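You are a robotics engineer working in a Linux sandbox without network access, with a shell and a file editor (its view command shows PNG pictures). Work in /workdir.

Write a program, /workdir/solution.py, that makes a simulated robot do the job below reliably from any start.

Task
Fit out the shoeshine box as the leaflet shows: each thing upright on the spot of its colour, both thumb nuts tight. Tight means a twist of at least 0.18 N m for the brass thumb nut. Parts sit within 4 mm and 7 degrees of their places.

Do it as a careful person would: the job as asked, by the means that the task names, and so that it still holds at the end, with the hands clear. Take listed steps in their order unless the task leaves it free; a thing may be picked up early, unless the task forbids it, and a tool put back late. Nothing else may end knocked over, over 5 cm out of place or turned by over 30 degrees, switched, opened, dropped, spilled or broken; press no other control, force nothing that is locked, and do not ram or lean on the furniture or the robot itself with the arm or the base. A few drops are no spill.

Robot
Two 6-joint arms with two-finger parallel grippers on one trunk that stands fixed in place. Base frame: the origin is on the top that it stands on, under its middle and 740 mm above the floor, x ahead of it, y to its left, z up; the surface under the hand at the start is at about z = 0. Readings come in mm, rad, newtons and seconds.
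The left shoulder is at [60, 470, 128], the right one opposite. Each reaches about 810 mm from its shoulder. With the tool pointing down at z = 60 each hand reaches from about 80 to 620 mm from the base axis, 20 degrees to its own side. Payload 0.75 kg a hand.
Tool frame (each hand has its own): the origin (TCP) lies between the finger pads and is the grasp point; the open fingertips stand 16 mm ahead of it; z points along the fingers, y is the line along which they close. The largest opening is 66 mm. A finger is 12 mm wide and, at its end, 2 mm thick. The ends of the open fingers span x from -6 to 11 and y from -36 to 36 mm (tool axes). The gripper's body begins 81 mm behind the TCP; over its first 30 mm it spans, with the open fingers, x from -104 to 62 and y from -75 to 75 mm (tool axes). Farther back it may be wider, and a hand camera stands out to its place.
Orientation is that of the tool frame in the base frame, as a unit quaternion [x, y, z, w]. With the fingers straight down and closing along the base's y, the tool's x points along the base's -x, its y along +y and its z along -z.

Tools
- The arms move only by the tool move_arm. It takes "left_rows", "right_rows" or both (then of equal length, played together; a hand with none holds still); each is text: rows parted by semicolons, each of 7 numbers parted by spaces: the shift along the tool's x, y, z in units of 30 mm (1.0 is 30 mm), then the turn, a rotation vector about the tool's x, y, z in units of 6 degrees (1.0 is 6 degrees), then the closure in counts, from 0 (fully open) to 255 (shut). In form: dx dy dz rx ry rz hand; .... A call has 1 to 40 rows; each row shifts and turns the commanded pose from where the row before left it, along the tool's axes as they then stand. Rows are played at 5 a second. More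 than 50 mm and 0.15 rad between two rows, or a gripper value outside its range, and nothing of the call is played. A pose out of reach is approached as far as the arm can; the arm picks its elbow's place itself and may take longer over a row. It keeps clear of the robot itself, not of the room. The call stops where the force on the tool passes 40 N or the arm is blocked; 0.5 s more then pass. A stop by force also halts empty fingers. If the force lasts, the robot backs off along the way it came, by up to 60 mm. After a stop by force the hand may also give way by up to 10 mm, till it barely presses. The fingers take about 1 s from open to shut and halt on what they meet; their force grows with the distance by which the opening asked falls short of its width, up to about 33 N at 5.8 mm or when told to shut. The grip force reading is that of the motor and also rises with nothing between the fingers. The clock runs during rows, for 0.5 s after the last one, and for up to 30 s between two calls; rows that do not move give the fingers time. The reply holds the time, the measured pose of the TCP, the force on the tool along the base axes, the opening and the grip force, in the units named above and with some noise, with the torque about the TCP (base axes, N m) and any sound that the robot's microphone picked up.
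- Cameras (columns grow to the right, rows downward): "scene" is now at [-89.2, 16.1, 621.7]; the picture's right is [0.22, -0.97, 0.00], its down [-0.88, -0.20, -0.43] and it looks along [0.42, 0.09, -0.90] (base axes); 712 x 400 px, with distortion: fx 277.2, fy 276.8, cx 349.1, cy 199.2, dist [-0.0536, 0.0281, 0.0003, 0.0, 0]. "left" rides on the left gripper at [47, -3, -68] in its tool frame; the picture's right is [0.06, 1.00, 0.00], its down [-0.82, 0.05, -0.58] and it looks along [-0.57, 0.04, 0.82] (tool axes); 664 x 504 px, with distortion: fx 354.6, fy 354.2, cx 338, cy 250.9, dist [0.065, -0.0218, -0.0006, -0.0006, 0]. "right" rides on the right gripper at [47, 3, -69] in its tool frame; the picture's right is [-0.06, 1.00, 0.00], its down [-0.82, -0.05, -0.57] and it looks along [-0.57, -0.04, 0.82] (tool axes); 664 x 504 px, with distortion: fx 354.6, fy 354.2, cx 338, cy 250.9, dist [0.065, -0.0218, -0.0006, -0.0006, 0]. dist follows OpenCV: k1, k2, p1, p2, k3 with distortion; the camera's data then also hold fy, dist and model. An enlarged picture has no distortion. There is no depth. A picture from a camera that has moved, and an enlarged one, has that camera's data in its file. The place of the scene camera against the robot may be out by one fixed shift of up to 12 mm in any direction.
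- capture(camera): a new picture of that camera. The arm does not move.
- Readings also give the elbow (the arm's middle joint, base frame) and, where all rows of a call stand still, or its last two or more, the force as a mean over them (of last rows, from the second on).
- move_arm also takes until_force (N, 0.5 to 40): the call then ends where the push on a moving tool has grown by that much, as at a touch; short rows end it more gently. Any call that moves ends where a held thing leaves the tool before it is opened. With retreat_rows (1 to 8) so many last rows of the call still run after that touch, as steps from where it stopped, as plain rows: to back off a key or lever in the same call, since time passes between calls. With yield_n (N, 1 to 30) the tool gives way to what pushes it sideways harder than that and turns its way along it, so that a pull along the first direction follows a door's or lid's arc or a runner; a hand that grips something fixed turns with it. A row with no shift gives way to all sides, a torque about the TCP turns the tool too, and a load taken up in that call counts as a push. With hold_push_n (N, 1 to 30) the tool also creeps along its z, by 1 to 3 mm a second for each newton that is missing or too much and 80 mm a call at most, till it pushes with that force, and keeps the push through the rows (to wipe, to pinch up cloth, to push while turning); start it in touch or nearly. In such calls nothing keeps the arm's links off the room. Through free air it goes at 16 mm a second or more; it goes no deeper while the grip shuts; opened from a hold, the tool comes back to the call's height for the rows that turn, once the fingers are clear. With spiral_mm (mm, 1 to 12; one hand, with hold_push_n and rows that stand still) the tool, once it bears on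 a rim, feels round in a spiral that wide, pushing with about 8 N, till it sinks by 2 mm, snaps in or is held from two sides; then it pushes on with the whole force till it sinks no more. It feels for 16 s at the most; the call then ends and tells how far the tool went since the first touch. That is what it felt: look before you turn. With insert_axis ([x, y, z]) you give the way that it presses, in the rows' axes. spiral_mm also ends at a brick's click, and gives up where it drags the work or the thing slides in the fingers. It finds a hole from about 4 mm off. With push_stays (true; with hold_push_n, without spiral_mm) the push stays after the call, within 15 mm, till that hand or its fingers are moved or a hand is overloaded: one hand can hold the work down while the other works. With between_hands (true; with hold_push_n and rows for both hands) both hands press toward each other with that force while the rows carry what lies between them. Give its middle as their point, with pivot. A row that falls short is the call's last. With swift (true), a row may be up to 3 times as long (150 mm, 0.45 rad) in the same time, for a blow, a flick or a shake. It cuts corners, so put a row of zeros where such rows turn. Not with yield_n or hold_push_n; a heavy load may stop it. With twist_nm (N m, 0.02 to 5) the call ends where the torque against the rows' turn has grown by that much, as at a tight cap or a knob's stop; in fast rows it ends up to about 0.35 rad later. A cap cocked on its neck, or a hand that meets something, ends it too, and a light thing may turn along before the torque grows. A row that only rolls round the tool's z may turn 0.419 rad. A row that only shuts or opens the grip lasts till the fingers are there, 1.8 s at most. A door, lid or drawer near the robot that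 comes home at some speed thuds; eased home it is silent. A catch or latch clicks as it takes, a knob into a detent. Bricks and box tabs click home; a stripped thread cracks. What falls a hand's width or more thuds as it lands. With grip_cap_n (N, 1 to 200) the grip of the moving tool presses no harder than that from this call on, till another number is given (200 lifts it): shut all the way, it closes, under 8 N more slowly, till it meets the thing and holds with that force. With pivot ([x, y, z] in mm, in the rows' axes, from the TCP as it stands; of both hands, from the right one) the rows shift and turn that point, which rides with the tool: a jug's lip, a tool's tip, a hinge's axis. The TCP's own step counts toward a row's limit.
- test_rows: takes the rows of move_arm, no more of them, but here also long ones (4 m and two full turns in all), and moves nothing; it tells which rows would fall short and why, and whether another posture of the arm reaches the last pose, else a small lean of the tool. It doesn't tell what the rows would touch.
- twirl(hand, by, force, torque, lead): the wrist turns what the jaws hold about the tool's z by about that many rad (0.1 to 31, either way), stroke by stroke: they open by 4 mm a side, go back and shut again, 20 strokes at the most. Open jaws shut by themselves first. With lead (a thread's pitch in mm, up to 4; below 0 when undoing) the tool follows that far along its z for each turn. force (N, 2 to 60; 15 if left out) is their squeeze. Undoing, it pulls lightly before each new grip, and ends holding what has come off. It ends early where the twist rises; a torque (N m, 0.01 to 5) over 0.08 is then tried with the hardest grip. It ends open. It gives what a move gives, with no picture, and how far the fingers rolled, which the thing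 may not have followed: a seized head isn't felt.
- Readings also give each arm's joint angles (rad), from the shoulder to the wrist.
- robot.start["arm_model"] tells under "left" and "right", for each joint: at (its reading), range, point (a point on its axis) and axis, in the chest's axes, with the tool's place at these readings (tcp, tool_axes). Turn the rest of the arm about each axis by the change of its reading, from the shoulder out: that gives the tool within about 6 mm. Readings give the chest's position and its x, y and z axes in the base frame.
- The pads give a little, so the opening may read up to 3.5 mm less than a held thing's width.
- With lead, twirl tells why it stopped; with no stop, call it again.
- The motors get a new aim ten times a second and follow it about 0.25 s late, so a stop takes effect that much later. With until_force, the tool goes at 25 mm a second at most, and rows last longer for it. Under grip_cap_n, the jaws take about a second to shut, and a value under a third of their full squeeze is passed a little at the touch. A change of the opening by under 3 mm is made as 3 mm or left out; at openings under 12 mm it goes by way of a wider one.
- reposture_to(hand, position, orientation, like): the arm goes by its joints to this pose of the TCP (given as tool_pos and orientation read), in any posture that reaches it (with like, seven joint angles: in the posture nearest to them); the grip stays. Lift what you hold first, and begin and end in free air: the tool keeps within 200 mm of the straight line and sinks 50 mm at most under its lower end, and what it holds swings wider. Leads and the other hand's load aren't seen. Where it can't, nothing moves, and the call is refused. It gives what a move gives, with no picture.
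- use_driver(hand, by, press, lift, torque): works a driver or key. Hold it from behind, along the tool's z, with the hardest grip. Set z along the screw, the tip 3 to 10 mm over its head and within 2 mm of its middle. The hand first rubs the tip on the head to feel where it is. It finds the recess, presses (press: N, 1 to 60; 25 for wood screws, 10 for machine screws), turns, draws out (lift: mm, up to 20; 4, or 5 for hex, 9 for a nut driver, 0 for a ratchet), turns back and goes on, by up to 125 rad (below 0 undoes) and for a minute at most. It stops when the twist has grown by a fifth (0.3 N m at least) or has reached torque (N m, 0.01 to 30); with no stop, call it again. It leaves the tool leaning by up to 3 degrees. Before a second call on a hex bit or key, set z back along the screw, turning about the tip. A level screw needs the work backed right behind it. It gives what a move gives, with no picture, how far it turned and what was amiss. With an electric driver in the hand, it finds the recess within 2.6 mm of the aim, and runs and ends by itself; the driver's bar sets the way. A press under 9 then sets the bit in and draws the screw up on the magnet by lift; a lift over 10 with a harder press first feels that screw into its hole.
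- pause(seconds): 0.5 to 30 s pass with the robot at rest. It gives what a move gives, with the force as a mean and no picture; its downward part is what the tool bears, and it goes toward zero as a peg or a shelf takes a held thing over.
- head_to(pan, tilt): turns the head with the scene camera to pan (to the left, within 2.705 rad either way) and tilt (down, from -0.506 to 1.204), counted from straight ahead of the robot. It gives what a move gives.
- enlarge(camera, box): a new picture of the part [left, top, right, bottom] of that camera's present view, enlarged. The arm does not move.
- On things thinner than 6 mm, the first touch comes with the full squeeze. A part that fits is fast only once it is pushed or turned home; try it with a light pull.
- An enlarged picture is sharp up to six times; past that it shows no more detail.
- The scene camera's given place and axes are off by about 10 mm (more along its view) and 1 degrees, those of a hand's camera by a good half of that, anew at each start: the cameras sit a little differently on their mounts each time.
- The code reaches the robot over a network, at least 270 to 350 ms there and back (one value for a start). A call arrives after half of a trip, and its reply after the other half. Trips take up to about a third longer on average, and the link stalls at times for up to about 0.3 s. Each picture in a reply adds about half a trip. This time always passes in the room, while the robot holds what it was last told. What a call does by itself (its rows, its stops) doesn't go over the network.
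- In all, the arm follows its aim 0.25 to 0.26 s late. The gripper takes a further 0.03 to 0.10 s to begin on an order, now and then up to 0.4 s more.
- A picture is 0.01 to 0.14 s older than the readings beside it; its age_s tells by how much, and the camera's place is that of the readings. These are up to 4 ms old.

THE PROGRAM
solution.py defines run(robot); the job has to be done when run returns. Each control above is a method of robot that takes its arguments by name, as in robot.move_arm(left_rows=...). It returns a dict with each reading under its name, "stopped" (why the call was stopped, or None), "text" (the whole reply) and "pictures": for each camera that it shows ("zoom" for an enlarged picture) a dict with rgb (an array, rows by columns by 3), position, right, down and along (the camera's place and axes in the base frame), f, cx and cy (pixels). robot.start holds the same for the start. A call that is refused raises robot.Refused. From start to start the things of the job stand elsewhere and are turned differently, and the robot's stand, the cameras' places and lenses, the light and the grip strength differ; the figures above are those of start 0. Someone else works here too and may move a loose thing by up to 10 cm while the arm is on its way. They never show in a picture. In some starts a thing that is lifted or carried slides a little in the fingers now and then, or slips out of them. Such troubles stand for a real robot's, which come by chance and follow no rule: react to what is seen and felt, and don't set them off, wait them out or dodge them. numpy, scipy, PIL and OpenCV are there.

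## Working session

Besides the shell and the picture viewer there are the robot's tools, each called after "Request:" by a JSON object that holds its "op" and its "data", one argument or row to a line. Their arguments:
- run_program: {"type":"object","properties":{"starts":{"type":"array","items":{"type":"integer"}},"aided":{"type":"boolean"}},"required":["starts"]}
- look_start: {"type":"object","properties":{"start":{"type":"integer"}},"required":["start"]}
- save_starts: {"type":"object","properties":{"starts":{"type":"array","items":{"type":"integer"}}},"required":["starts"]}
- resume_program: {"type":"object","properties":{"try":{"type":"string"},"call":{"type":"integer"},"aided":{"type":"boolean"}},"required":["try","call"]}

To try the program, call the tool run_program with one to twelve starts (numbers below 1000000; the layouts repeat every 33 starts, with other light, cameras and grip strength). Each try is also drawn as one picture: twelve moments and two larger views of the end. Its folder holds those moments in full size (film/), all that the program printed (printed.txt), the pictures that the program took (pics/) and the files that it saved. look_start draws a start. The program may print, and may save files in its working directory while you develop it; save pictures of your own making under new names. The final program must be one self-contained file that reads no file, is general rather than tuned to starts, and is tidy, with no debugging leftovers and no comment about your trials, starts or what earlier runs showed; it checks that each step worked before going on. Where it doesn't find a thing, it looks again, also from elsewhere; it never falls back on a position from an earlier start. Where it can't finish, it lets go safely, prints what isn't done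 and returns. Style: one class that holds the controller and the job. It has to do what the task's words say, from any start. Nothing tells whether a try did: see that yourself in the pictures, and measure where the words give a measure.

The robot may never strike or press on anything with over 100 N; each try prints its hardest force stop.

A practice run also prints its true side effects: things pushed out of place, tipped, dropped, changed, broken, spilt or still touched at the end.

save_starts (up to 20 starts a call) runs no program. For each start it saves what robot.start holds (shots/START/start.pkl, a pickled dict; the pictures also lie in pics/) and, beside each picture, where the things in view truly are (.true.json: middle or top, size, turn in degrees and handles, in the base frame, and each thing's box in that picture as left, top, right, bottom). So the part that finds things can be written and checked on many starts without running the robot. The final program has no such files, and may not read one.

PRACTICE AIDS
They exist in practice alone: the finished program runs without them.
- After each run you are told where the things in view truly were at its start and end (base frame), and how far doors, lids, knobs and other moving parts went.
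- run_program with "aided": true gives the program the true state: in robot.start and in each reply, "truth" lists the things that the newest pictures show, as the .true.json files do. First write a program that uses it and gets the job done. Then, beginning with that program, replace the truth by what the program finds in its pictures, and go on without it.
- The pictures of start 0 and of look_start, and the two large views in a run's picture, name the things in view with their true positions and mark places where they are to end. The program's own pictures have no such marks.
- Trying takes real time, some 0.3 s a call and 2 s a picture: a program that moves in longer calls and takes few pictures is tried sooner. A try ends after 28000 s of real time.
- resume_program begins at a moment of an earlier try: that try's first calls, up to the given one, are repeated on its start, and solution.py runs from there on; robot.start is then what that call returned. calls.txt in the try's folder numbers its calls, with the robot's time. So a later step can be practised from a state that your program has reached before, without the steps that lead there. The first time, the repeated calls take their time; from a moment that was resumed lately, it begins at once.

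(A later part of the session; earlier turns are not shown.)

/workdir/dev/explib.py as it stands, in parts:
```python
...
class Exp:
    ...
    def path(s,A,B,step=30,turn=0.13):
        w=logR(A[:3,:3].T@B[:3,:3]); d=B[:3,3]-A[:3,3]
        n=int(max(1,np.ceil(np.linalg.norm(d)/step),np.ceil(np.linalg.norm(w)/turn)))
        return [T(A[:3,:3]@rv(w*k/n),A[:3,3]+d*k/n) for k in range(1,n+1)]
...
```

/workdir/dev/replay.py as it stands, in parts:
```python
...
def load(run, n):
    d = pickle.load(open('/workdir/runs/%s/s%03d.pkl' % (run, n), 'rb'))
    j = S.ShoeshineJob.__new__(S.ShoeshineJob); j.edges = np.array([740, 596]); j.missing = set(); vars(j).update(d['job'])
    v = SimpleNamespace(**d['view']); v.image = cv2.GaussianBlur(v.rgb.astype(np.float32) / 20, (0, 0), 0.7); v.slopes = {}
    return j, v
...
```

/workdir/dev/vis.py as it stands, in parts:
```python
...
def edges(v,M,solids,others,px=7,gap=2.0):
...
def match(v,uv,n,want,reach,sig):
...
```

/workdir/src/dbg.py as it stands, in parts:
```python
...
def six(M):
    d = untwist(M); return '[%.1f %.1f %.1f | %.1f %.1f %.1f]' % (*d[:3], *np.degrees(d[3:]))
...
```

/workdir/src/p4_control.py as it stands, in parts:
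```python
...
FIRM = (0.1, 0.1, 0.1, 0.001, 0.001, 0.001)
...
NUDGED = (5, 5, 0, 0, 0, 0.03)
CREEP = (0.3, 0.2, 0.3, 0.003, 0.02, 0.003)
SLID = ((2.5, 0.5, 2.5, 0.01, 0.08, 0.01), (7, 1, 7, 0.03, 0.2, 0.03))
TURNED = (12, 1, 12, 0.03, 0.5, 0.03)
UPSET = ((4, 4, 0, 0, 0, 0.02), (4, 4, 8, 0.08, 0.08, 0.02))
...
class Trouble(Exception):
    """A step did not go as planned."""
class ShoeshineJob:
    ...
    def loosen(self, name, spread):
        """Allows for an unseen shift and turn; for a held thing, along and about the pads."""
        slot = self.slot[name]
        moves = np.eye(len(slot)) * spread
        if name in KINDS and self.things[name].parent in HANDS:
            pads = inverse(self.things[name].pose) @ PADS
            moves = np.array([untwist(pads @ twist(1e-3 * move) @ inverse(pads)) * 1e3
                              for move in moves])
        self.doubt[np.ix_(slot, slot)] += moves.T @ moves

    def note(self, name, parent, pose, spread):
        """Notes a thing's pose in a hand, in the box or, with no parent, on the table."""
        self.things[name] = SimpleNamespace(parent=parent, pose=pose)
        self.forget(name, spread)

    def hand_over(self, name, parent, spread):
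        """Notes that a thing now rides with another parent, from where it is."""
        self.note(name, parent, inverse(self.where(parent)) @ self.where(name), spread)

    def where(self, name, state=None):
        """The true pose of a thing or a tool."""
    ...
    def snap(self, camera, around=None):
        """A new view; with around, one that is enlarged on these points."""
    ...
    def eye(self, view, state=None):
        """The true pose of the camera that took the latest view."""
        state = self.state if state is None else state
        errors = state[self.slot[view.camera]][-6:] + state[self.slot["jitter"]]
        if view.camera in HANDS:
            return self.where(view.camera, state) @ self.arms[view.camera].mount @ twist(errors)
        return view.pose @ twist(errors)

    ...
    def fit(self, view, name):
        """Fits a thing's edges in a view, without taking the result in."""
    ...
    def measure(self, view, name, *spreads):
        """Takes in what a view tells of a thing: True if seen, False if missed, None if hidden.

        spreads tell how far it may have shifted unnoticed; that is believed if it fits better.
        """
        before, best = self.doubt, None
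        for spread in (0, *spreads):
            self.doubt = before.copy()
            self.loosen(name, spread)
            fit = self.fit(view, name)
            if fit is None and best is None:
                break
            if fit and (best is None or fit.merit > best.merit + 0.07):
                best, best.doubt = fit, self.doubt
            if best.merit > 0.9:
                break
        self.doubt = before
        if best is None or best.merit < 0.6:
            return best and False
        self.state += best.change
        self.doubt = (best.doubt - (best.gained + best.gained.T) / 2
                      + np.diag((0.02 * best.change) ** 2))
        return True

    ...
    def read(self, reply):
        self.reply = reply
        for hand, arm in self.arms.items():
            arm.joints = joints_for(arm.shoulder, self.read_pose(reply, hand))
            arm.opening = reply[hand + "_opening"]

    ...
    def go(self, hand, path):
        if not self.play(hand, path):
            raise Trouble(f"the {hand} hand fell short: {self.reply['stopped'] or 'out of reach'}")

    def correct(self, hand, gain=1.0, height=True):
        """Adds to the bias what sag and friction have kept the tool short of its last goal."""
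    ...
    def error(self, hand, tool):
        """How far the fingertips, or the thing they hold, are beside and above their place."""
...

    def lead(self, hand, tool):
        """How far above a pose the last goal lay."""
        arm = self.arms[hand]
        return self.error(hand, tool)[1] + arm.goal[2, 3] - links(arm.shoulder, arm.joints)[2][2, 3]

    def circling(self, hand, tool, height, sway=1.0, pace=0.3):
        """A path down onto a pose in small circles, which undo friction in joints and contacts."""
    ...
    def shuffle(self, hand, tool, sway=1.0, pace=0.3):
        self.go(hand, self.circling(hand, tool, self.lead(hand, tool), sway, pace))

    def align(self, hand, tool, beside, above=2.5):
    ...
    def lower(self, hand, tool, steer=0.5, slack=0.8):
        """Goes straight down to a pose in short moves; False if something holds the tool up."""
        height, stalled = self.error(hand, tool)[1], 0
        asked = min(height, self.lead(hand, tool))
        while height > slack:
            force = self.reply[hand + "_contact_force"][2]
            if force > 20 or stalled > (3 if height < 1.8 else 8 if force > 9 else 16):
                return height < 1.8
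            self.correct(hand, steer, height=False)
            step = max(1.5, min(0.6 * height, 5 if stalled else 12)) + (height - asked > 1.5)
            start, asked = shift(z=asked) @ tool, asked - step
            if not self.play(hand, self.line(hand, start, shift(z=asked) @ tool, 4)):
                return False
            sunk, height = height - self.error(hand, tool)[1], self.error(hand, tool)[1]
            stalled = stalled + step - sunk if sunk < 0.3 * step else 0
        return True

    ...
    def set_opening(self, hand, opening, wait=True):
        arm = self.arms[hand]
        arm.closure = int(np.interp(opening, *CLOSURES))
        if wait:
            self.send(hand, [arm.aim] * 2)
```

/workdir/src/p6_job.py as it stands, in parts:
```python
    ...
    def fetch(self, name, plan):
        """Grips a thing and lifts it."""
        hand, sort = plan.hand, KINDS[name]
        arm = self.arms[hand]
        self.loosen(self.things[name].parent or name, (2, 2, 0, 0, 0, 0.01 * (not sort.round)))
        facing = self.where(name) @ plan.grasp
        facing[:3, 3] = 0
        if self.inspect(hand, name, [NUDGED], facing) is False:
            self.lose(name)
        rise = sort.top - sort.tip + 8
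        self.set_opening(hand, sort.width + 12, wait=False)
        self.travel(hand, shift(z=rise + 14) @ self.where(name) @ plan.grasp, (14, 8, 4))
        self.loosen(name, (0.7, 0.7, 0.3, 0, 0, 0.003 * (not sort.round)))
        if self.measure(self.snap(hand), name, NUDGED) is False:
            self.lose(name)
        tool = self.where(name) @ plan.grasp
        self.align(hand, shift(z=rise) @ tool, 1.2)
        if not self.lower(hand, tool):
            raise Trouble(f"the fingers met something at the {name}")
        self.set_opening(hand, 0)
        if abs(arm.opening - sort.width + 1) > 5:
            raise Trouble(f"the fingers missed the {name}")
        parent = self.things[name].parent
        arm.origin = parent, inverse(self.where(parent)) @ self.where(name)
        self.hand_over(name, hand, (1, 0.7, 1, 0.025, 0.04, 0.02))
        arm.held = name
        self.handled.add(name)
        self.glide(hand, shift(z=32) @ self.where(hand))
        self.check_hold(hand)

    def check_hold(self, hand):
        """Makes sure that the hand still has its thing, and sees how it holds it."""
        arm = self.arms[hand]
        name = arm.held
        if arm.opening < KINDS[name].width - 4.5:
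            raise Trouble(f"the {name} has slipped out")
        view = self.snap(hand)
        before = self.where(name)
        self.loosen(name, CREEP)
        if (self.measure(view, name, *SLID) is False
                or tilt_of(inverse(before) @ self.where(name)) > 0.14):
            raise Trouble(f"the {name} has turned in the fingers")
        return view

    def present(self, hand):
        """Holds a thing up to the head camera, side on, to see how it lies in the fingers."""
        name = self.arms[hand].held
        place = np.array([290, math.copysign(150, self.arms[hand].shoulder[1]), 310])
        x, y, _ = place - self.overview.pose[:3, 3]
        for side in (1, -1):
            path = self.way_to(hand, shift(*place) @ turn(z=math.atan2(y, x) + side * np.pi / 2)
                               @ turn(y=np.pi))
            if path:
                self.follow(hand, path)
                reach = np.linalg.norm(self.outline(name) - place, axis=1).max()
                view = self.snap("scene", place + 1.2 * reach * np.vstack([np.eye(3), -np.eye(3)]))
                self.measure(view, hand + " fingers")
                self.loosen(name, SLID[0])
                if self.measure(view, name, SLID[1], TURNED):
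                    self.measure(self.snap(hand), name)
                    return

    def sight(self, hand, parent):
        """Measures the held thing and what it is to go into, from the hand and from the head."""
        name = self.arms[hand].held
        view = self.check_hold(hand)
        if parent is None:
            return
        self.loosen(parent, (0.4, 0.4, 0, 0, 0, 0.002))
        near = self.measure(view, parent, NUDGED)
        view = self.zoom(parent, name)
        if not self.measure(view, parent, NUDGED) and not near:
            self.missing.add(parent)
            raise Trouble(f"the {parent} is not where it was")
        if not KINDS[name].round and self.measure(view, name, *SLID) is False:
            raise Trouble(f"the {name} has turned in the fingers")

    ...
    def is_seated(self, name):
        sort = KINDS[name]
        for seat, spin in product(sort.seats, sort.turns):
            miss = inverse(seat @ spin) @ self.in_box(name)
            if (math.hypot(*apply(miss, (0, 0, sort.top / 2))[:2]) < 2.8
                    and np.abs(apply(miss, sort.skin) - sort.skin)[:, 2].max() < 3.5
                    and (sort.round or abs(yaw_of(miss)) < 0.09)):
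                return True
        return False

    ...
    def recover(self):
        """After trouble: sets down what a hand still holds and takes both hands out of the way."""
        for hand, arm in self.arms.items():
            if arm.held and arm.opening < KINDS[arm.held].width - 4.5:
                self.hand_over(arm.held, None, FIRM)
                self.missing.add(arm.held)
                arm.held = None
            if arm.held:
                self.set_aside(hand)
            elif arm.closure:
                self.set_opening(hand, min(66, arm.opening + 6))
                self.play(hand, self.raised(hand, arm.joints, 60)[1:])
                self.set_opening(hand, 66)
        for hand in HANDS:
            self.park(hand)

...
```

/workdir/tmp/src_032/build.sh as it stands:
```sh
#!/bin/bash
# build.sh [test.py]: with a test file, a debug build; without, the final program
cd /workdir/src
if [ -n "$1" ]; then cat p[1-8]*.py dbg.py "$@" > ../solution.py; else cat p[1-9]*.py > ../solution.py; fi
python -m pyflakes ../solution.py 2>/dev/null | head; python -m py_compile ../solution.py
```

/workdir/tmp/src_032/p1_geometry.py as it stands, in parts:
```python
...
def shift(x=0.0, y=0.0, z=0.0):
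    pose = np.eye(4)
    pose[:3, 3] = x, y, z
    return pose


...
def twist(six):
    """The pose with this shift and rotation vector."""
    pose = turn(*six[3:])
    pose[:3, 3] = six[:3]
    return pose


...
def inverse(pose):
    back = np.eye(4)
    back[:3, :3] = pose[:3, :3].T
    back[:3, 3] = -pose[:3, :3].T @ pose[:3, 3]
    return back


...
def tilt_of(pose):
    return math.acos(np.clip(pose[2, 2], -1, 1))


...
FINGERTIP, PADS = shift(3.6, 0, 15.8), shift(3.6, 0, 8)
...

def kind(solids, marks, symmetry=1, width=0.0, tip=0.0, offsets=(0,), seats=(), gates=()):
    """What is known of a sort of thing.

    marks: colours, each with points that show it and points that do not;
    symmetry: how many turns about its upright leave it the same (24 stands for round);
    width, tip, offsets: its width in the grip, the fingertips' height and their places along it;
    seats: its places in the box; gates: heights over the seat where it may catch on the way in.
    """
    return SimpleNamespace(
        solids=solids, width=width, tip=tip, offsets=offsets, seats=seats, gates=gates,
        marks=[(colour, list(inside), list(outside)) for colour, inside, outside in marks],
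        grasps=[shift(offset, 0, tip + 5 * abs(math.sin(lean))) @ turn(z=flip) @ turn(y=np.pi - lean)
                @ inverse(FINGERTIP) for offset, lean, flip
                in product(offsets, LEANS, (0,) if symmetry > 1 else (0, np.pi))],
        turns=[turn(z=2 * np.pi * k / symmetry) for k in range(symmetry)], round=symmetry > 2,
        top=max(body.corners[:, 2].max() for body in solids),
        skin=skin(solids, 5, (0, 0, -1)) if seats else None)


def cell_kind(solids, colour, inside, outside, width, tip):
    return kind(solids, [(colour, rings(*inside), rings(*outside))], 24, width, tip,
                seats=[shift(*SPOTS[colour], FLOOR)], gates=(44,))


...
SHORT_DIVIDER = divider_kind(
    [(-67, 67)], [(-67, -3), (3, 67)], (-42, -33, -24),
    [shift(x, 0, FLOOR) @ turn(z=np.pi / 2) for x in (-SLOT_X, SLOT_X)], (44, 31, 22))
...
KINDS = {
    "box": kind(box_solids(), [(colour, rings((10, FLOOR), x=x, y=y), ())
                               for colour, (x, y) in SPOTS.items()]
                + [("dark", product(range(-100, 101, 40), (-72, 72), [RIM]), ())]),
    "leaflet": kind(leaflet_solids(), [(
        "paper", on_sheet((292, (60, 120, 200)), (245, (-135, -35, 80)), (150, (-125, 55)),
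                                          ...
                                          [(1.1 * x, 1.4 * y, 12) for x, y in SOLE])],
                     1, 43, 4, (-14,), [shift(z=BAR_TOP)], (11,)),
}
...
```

```bash
cd /workdir; cp -r src src_037; cd src; python - <<'EOF'
import re
def sub(f, a, b):
    s = open(f).read(); assert s.count(a) == 1, (f, a, s.count(a)); open(f, 'w').write(s.replace(a, b))
# grasps
sub('p1_geometry.py', '(-42, -33, -24),', '(-55, -42, -33, -24),')
sub('p1_geometry.py', '1, 43, 4, (-14,)', '1, 43, 3, (-14,)')
sub('p1_geometry.py', '''offsets=(0,), seats=(), gates=()):''', '''offsets=(0,), seats=(), gates=(),
         hangs=False):''')
sub('p1_geometry.py', '''    seats: its places in the box; gates: heights over the seat where it may catch on the way in.
''', '''    seats: its places in the box; gates: heights over the seat where it may catch on the way in;
    hangs: whether it is gripped above its middle, so that it hangs upright.
''')
sub('p1_geometry.py', 'seats=seats, gates=gates,\n', 'seats=seats, gates=gates, hangs=hangs,\n')
sub('p1_geometry.py', 'gates=(44,))', 'gates=(44,), hangs=True)')
# control
sub('p4_control.py', '''CREEP = (0.3''', '''GRIPPED = (1, 0.7, 1, 0.025, 0.04, 0.02)
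CREEP = (0.3''')
sub('p4_control.py', '''            pads = inverse(self.things[name].pose) @ PADS
''', '''            pads = inverse(self.things[name].pose) @ PADS
            moves[4] *= 0.15 if KINDS[name].hangs and spread is not TURNED else 1
''')
sub('p4_control.py', '''        moves = np.eye(len(slot)) * spread
''', '''        moves = np.eye(len(slot)) * np.asarray(spread, float)
''')
sub('p4_control.py', 'fit.merit > best.merit + 0.07):', 'fit.merit > best.merit + 0.05 + 4 / len(fit.edges.found)):')
sub('p4_control.py', '''        self.go(hand, self.circling(hand, tool, self.lead(hand, tool), sway, pace))
''', '''        """Circles down onto a pose in short spells, until the tool is there or bears on something."""
        bearing, asked = max(self.push(hand), 1) + 3, self.lead(hand, tool)
        while self.error(hand, tool)[1] > 2 and self.push(hand) < bearing and asked > -12:
            step = min(self.error(hand, tool)[1], 7)
            asked -= step
            self.go(hand, self.circling(hand, shift(z=asked) @ tool, step, sway, pace))
            self.correct(hand, 0.6, height=False)
''')
sub('p4_control.py', '''    def lead(self, hand, tool):''', '''    def push(self, hand):
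        """The force with which the tool bears on what is under it."""
        return self.reply[hand + "_contact_force"][2]

    def lead(self, hand, tool):''')
sub('p4_control.py', '''            force = self.reply[hand + "_contact_force"][2]
''', '''            force = self.push(hand)
''')
# job
sub('p6_job.py', 'self.set_opening(hand, sort.width + 12, wait=False)', 'self.set_opening(hand, sort.width + 12)')
sub('p6_job.py', '''        self.hand_over(name, hand, (1, 0.7, 1, 0.025, 0.04, 0.02))
''', '''        self.hand_over(name, hand)
        self.loosen(name, GRIPPED)
''')
sub('p6_job.py', 'self.hand_over(arm.held, None, FIRM)', 'self.hand_over(arm.held, None)')
sub('p4_control.py', 'def hand_over(self, name, parent, spread):', 'def hand_over(self, name, parent):')
sub('p4_control.py', 'inverse(self.where(parent)) @ self.where(name), spread)', 'inverse(self.where(parent)) @ self.where(name), FIRM)')
sub('p6_job.py', '''                    self.measure(self.snap(hand), name)
                    return
''', '''                    self.measure(self.snap(hand), name)
                    return
        self.measure(self.snap(hand), name, *SLID, TURNED)
''')
sub('p6_job.py', '''        if not KINDS[name].round and self.measure(view, name, *SLID) is False:
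''', '''        if (not KINDS[name].round and self.measure(view, name) is False
                and self.measure(view, name, *SLID) is False):
''')
sub('p6_job.py', '[:2]) < 2.8', '[:2]) < 2.3')
EOF
./build.sh t3.py; cd ..; cat > dev/roundstat2.py <<'EOF'
import sys,glob,re; sys.path.insert(0,'/workdir/dev')
from replay import *
import os
rows=[]
for run in sorted(glob.glob('runs/%s_*'%sys.argv[1])):
    r=os.path.basename(run); L=open(run+'/log.txt').read().split('== ')[1:]
    for sec in L:
        m=re.match(r'(\d+) t\d+ PLAN (brush|\w+ bottle|\w+ jar) (\w+) cost \S+ direct (\w+)',sec)
        if not m: continue
        name,hand=m[2],m[3]; trouble='TROUBLE' in sec; sec=sec.split('RECOVER')[0]
        lines=sec.split('\n'); sees=[(int(l.split()[0]),i) for i,l in enumerate(lines) if ' sees %s:'%name in l and hand in l]
        held=[n for n,i in sees if i+1<len(lines) and ('in hand' in lines[i+1] or 'turned in' in lines[i+1])]
        if not held: continue
        prev=None; merits=[]
        for n in held:
            j,v=load(r,n); s=j.slot[name]
            if prev is None:
                kin=j.things[name].pose@twist(j.state[s]); j.note(name,hand,kin,FIRM); j.loosen(name,GRIPPED)
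            else:
                j.note(name,hand,prev.things[name].pose,FIRM); j.state[s]=prev.state[s]; j.doubt[np.ix_(s,s)]=prev.doubt[np.ix_(s,s)]
            j.loosen(name,CREEP); f=j.fit(v,name); ok=j.measure(v,name,*SLID); merits.append('%.2f%s'%(f.merit if f else -1,'' if ok else '!')); prev=j
        new=prev.things[name].pose@twist(prev.state[s])
        if trouble: print(r,name,'TROUBLE',merits,six(inverse(kin)@new)); continue
        after=[n for n,i in sees if n>held[-1]]
        if not after: continue
        j2,v2=load(r,after[0]); par=j2.things[name].parent
        # what the old code believed when it let go
        j1,v1=load(r,held[-1]); hangs=KINDS[name].hangs; KINDS[name].hangs=False
        j1.loosen(name,CREEP); j1.measure(v1,name,*SLID); app=j1.things[name].pose@twist(j1.state[j1.slot[name]]); KINDS[name].hangs=hangs
        before=j2.where(name)
        if par: j2.loosen(par,(0.4,0.4,0,0,0,0.002)); j2.measure(v2,par,NUDGED); before=j2.where(name)
        j2.measure(v2,name,*UPSET); land=(inverse(before)@j2.where(name))[:3,3]
        ch=(inverse(app)@kin)[:3,3]; cn=(inverse(app)@new)[:3,3]
        R=(inverse(app))[:3,:3]; x=R@np.array([1,0,0.]); x[2]=0; x/=np.linalg.norm(x); y=np.cross([0,0,1],x)
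        rows.append((name,ch@x,ch@y,land@x,land@y,cn@x,cn@y))
        print(r,name,hand,m[4],' '.join(merits),'old %.1f %.1f kin %.1f %.1f new %.1f %.1f dz %.1f'%(land@x,land@y,(land-ch)@x,(land-ch)@y,(land-cn)@x,(land-cn)@y,(inverse(kin)@new)[2,3]),flush=True)
for k in ('brush','white','blue','jar'):
    A=np.array([r[1:] for r in rows if k in r[0]]); rms=lambda a:np.sqrt((a**2).mean(0))
    print(k,len(A),'old',A[:,2:4].mean(0),rms(A[:,2:4]),' kin',(A[:,2:4]-A[:,:2]).mean(0),rms(A[:,2:4]-A[:,:2]),' new',(A[:,2:4]-A[:,4:]).mean(0),rms(A[:,2:4]-A[:,4:]))
EOF
time python dev/roundstat2.py 037 | cut -c10-
```

```text
1 brush right True 0.93 0.89 0.85 old 0.9 -1.1 kin 0.4 -0.9 new 0.8 -1.1 dz 1.6
1 white bottle right True 0.95 0.94 0.96 old 0.1 -0.0 kin 1.0 0.1 new 0.1 -0.0 dz 0.8
1 blue bottle right True 0.96 0.92 0.96 old 1.2 -0.8 kin 1.4 -0.6 new 1.2 -0.8 dz -2.0
1 green jar right True 0.83 0.81 0.82 old 3.3 -0.8 kin -0.4 0.5 new 3.3 -0.8 dz -0.8
1 green jar left True 0.86 0.57 0.76 old -0.9 -1.5 kin -0.4 -1.4 new -0.5 -1.4 dz -5.4
1 red jar right True 0.78 0.80 0.74 old 1.4 0.3 kin 1.3 0.4 new 1.4 0.3 dz 0.2
1 black jar right True 0.68 0.90 0.79 old -0.5 0.6 kin -1.2 1.1 new 0.4 0.1 dz -0.6
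12 brush right True 0.94 0.96 0.94 old 0.2 0.4 kin 0.0 0.5 new 0.2 0.4 dz 1.5
12 white bottle right True 0.87 0.92 0.89 old 1.8 0.2 kin 1.1 -0.1 new 1.7 0.2 dz 0.9
12 blue bottle right True 1.00 0.98 0.99 old -0.1 0.2 kin -0.2 -0.0 new -0.1 0.2 dz 0.6
12 green jar right True 0.83 0.84 0.80 old 0.3 0.0 kin -1.1 0.4 new 0.3 0.4 dz -0.1
12 red jar right True 0.87 0.87 0.83 old 0.2 0.8 kin -0.4 -0.5 new 0.2 0.8 dz 0.1
12 black jar right True 0.86 0.73 0.88 old 1.0 0.5 kin -0.3 0.8 new 0.8 0.7 dz -0.3
14 brush right True 0.93 0.91 0.96 old 0.9 0.1 kin 0.4 0.4 new 0.9 0.1 dz 1.2
14 white bottle right True 0.88 0.94 0.93 old 2.8 -1.5 kin 0.2 -0.1 new 2.6 -1.4 dz 0.6
14 white bottle right True 0.93 0.94 0.95 old -0.6 1.3 kin -0.7 2.3 new -0.7 1.3 dz -0.4
14 blue bottle right True 0.88 0.86 0.85 old 1.6 -0.5 kin -0.4 -1.6 new 1.4 -0.5 dz 0.3
14 green jar right True 0.83 0.77 0.92 old 0.9 -0.1 kin -1.4 0.1 new 1.1 0.1 dz -1.8
14 red jar right True 0.76 0.56 0.82 old 3.5 -0.2 kin -2.2 -1.0 new -1.0 -0.1 dz -6.0
14 red jar right True 0.90 0.81 0.74 old 1.7 0.1 kin -0.1 -1.0 new 1.6 0.0 dz -1.0
14 black jar right True 0.81 0.77 0.75 old 2.2 0.4 kin 1.6 -0.2 new 2.3 0.1 dz -1.2
16 brush right False 0.86 0.85 0.86 old -0.2 0.1 kin -0.1 0.2 new -0.3 0.1 dz 1.2
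16 brush left True 0.76 0.77 0.76 old -1.0 -0.1 kin 0.3 0.6 new -0.7 -0.0 dz 1.5
16 white bottle right True 0.84 0.82 0.81 old 0.3 -0.0 kin 0.3 -1.1 new 0.9 0.0 dz -0.2
16 blue bottle right False 0.41 0.43 0.73 old 2.0 -0.1 kin -3.4 1.2 new 2.1 0.1 dz -3.5
16 blue bottle left True 0.94 0.86 0.84 old -0.4 0.1 kin 0.1 0.6 new -0.4 0.0 dz 0.3
16 green jar right True 0.89 0.95 0.97 old 1.1 -0.1 kin 0.5 0.3 new 0.9 -0.2 dz -1.1
16 red jar right True 0.83 0.78 0.83 old 1.4 0.2 kin -0.2 -1.0 new 1.3 0.2 dz -0.1
16 black jar right False 0.76 0.73 0.73 old 1.0 0.3 kin -1.8 0.8 new 1.0 0.1 dz -2.2
16 black jar left True 0.96 0.98 0.95 old -0.7 -0.1 kin -0.4 0.5 new -0.7 -0.0 dz -0.2
18 brush right True 0.92 0.89 0.92 old 0.9 0.2 kin 0.8 -0.0 new 0.9 0.2 dz 0.9
18 white bottle right True 0.97 0.96 0.96 old 1.8 -0.4 kin 1.3 -0.1 new 1.8 -0.4 dz 0.5
18 blue bottle right True 0.93 0.92 0.94 old 2.3 -0.6 kin 2.1 -0.5 new 2.3 -0.6 dz 0.3
18 green jar right True 0.77 0.86 0.86 old 0.3 -0.0 kin 0.3 0.1 new 0.4 0.3 dz 1.0
18 red jar TROUBLE ['0.74'] [0.4 0.7 -0.1 | 0.6 0.0 -0.0]
18 red jar right True 0.81 0.78 0.83 old 1.2 0.1 kin 0.4 -0.3 new 1.1 0.0 dz -0.0
18 black jar right True 0.73 0.71 0.85 old 2.3 0.5 kin 1.2 0.5 new 2.3 0.6 dz -0.4
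19 brush right False 0.75 0.72 0.79 old -0.6 -0.1 kin 0.3 -0.2 new -0.1 -0.2 dz 0.8
19 brush left True 0.76 0.78 0.85 old -0.2 0.3 kin 0.6 -0.5 new -0.2 0.3 dz 1.1
19 white bottle left True 0.95 0.90 0.92 old 2.3 0.3 kin 2.2 0.2 new 2.3 0.3 dz 0.7
19 blue bottle right False 0.90 0.87 0.88 old -0.3 -0.6 kin -0.5 -1.4 new -0.3 -0.6 dz 0.8
19 blue bottle left True 0.83 0.83 0.88 old 1.1 0.1 kin -0.1 -0.4 new 0.6 0.3 dz 0.2
19 green jar right True 0.89 0.94 0.90 old -0.9 -1.8 kin -0.7 -0.4 new -0.9 -1.9 dz 1.0
19 red jar right True 0.87 0.88 0.89 old -0.4 -0.9 kin -2.9 -0.9 new -2.8 -0.7 dz 0.1
19 black jar right False 0.68 0.78 0.75 old -0.0 -0.1 kin -0.8 -0.0 new -0.0 -0.2 dz -0.3
19 black jar left True 0.97 0.96 0.96 old -1.6 -0.2 kin 0.7 0.5 new 0.6 -0.3 dz -0.7
20 brush right True 0.90 0.92 0.93 old 1.7 -0.1 kin 1.2 -0.4 new 1.7 -0.1 dz 1.1
20 white bottle right True 0.93 0.93 0.95 old 1.8 -0.5 kin 1.3 0.5 new 1.8 -0.5 dz 0.7
20 blue bottle right True 0.90 0.81 0.82 old 3.2 -0.3 kin 0.9 -0.8 new 2.7 -0.1 dz 0.2
20 blue bottle right True 0.93 0.92 0.95 old -1.9 0.1 kin -1.3 0.6 new -1.8 -0.2 dz -0.9
20 green jar right True 0.92 0.95 0.96 old 2.2 0.1 kin 0.2 -0.2 new 0.5 0.1 dz -0.8
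20 green jar right True 0.86 0.78 0.89 old 0.4 0.1 kin -1.0 -0.2 new 0.3 0.3 dz -0.6
20 red jar right True 0.87 0.74 0.65 old 2.1 0.9 kin 1.6 0.9 new 2.1 0.8 dz 0.3
20 black jar right True 0.84 0.86 0.89 old 2.8 0.4 kin 0.8 0.0 new 2.9 0.7 dz -0.8
22 brush right True 0.89 0.92 0.93 old 0.8 -0.1 kin 0.6 0.0 new 0.7 -0.1 dz 1.5
22 white bottle right True 0.75 0.86 0.80 old 3.1 -1.2 kin 1.3 -0.1 new 1.1 -0.1 dz 1.7
22 blue bottle right True 0.82 0.81 0.85 old 0.3 0.2 kin -0.0 0.2 new 0.3 0.2 dz 0.5
22 green jar right True 0.75 0.91 0.83 old 4.8 0.6 kin -1.8 1.0 new -0.2 1.0 dz -0.5
22 green jar right True 0.93 0.96 1.00 old 1.6 -0.1 kin 0.4 0.3 new 0.0 -0.2 dz -0.7
22 red jar right True 0.80 0.78 0.85 old 2.0 -0.3 kin 0.8 0.6 new 1.6 -0.1 dz 0.9
22 black jar right True 0.87 0.82 0.89 old 2.1 0.2 kin 1.1 0.7 new 2.1 0.1 dz -0.0
23 brush right True 0.91 0.89 0.90 old 0.3 1.2 kin -0.2 0.8 new 0.2 1.1 dz 0.7
23 white bottle left True 0.83 0.88 0.89 old -0.2 0.5 kin 0.4 -0.0 new 0.2 0.4 dz 0.1
23 blue bottle right True 0.79 0.76 0.80 old 4.3 0.4 kin 1.8 -1.2 new 4.5 -1.2 dz 0.1
23 blue bottle right True 0.84 0.75 0.79 old 5.2 1.0 kin 1.1 -0.1 new 1.6 0.7 dz 0.1
23 blue bottle left True 0.84 0.86 0.82 old 0.2 0.7 kin 0.4 1.8 new 0.2 0.7 dz -0.2
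23 green jar TROUBLE ['0.65'] [1.1 0.4 -0.4 | 0.3 -1.1 -0.0]
23 green jar right True 0.76 0.81 0.76 old 1.1 -1.1 kin -1.0 -0.7 new 1.2 -1.2 dz -1.1
23 red jar right True 0.74 0.82 0.77 old 1.4 0.1 kin -0.5 0.0 new 0.3 0.3 dz -0.9
23 black jar right True 0.75 0.78 0.77 old 1.8 0.6 kin 1.2 -0.9 new 1.8 0.4 dz 0.2
25 brush right True 0.88 0.88 0.86 old 0.4 1.0 kin -0.2 0.4 new 0.3 0.9 dz 1.8
25 white bottle right True 0.88 0.91 0.92 old -0.1 -0.1 kin 0.4 -0.8 new -0.1 -0.1 dz 0.9
25 blue bottle right True 0.91 0.90 0.88 old -1.3 0.5 kin -0.5 0.2 new -1.2 0.4 dz 0.2
25 green jar right True 0.93 0.96 0.99 old 0.4 0.2 kin 0.4 0.6 new 0.2 0.1 dz -0.3
25 red jar right True 0.83 0.91 0.84 old 0.4 0.4 kin -0.2 0.0 new 0.2 0.4 dz -0.2
25 black jar right True 0.97 0.96 0.99 old -1.4 0.2 kin -0.6 -0.2 new -1.2 0.1 dz -0.1
30 brush right True 0.88 0.90 0.90 old -0.1 -0.1 kin -0.8 -0.6 new -0.2 -0.1 dz 1.9
30 white bottle right True 0.95 0.88 0.97 old 2.1 0.2 kin 2.1 -0.1 new 2.1 0.3 dz 1.2
30 blue bottle right True 0.91 0.94 0.95 old 1.1 -0.7 kin 1.6 -0.3 new 1.1 -0.7 dz 1.1
30 green jar right True 0.92 0.92 0.87 old 0.2 0.4 kin -0.5 0.6 new -0.0 0.4 dz 0.6
30 red jar right True 0.79 0.91 0.88 old 0.8 0.3 kin 0.3 0.9 new 0.9 0.3 dz -0.1
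30 black jar right True 0.98 0.96 0.93 old 0.6 0.6 kin 0.4 0.5 new 0.7 0.5 dz 0.7
old [0.31 0.13] [0.78 0.54]  kin [0.27 0.02] [0.56 0.5 ]  new [0.33 0.12] [0.7  0.53]
old [ 1.26 -0.1 ] [1.77 0.73]  kin [0.9  0.05] [1.19 0.79]  new [1.16 0.  ] [1.54 0.62]
ld [ 1.16 -0.02] [2.2  0.51]  kin [ 0.18 -0.14] [1.33 0.9 ]  new [ 0.9  -0.13] [1.77 0.55]
d [1.03 0.04] [1.69 0.57]  kin [-0.18  0.07] [1.06 0.64]  new [0.68 0.06] [1.35 0.58]
real	1m59.686s
user	1m59.125s
sys	0m1.735s
```

```bash
cd /workdir/src; python - <<'EOF'
def sub(f, a, b):
    s = open(f).read(); assert s.count(a) == 1, (f, a, s.count(a)); open(f, 'w').write(s.replace(a, b))
sub('p4_control.py', '''            moves[4] *= 0.15 if KINDS[name].hangs and spread is not TURNED else 1
''', '')
sub('p4_control.py', 'np.eye(len(slot)) * np.asarray(spread, float)', 'np.eye(len(slot)) * spread')
sub('p1_geometry.py', '''gates=gates, hangs=hangs,
''', '''gates=gates,
        hangs=hangs, give=np.array([1, 1, 1, 1, 0.15 if hangs else 1, 1]),
''')
sub('p6_job.py', 'self.loosen(name, GRIPPED)', 'self.loosen(name, sort.give * GRIPPED)')
sub('p6_job.py', '''        """Makes sure that the hand still has its thing, and sees how it holds it."""
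        arm = self.arms[hand]
        name = arm.held
        if arm.opening < KINDS[name].width - 4.5:
            raise Trouble(f"the {name} has slipped out")
        view = self.snap(hand)
        before = self.where(name)
        self.loosen(name, CREEP)
        if (self.measure(view, name, *SLID) is False
                or tilt_of(inverse(before) @ self.where(name)) > 0.14):
            raise Trouble(f"the {name} has turned in the fingers")
        return view
''', '''        """Makes sure that the hand still has its thing, and sees how it holds it.

        So close a view tells little of a hanging thing, which is therefore taken to be where it
        was gripped unless it has clearly slid.
        """
        name = self.arms[hand].held
        sort = KINDS[name]
        if self.has_dropped(hand):
            raise Trouble(f"the {name} has slipped out")
        view = self.snap(hand)
        before, belief = self.where(name), (self.state.copy(), self.doubt.copy())
        self.loosen(name, sort.give * CREEP)
        seen = self.measure(view, name, *sort.give * SLID)
        slide = inverse(before) @ self.where(name)
        if seen is False or tilt_of(slide) > 0.14:
            raise Trouble(f"the {name} has turned in the fingers")
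        if sort.hangs and np.linalg.norm(slide[:3, 3]) < 3.5:
            self.state, self.doubt = belief
        return view
''')
sub('p6_job.py', '''    def check_hold(self, hand):''', '''    def has_dropped(self, hand):
        arm = self.arms[hand]
        return arm.held is not None and arm.opening < KINDS[arm.held].width - 4.5

    def check_hold(self, hand):''')
sub('p6_job.py', 'if arm.held and arm.opening < KINDS[arm.held].width - 4.5:', 'if self.has_dropped(hand):')
EOF
./build.sh t3.py; cd ..; python dev/plan_all.py 31 2>&1 | tail -20
```

```text
31 [692 564] L10@0 L0@29 L10@41 R0 L10 R10>L0 R13 R19 R39(2.4) L0@3 L0 R0 L0@-10 10s
```

```bash
cd /workdir; df -h . | tail -1; du -sh runs; du -sh runs/037_start1; ls tmp/nokeep 2>/dev/null
```

```text
/dev/vda        252G   15G   67G  19% /
14G	runs
605M	runs/037_start1
```

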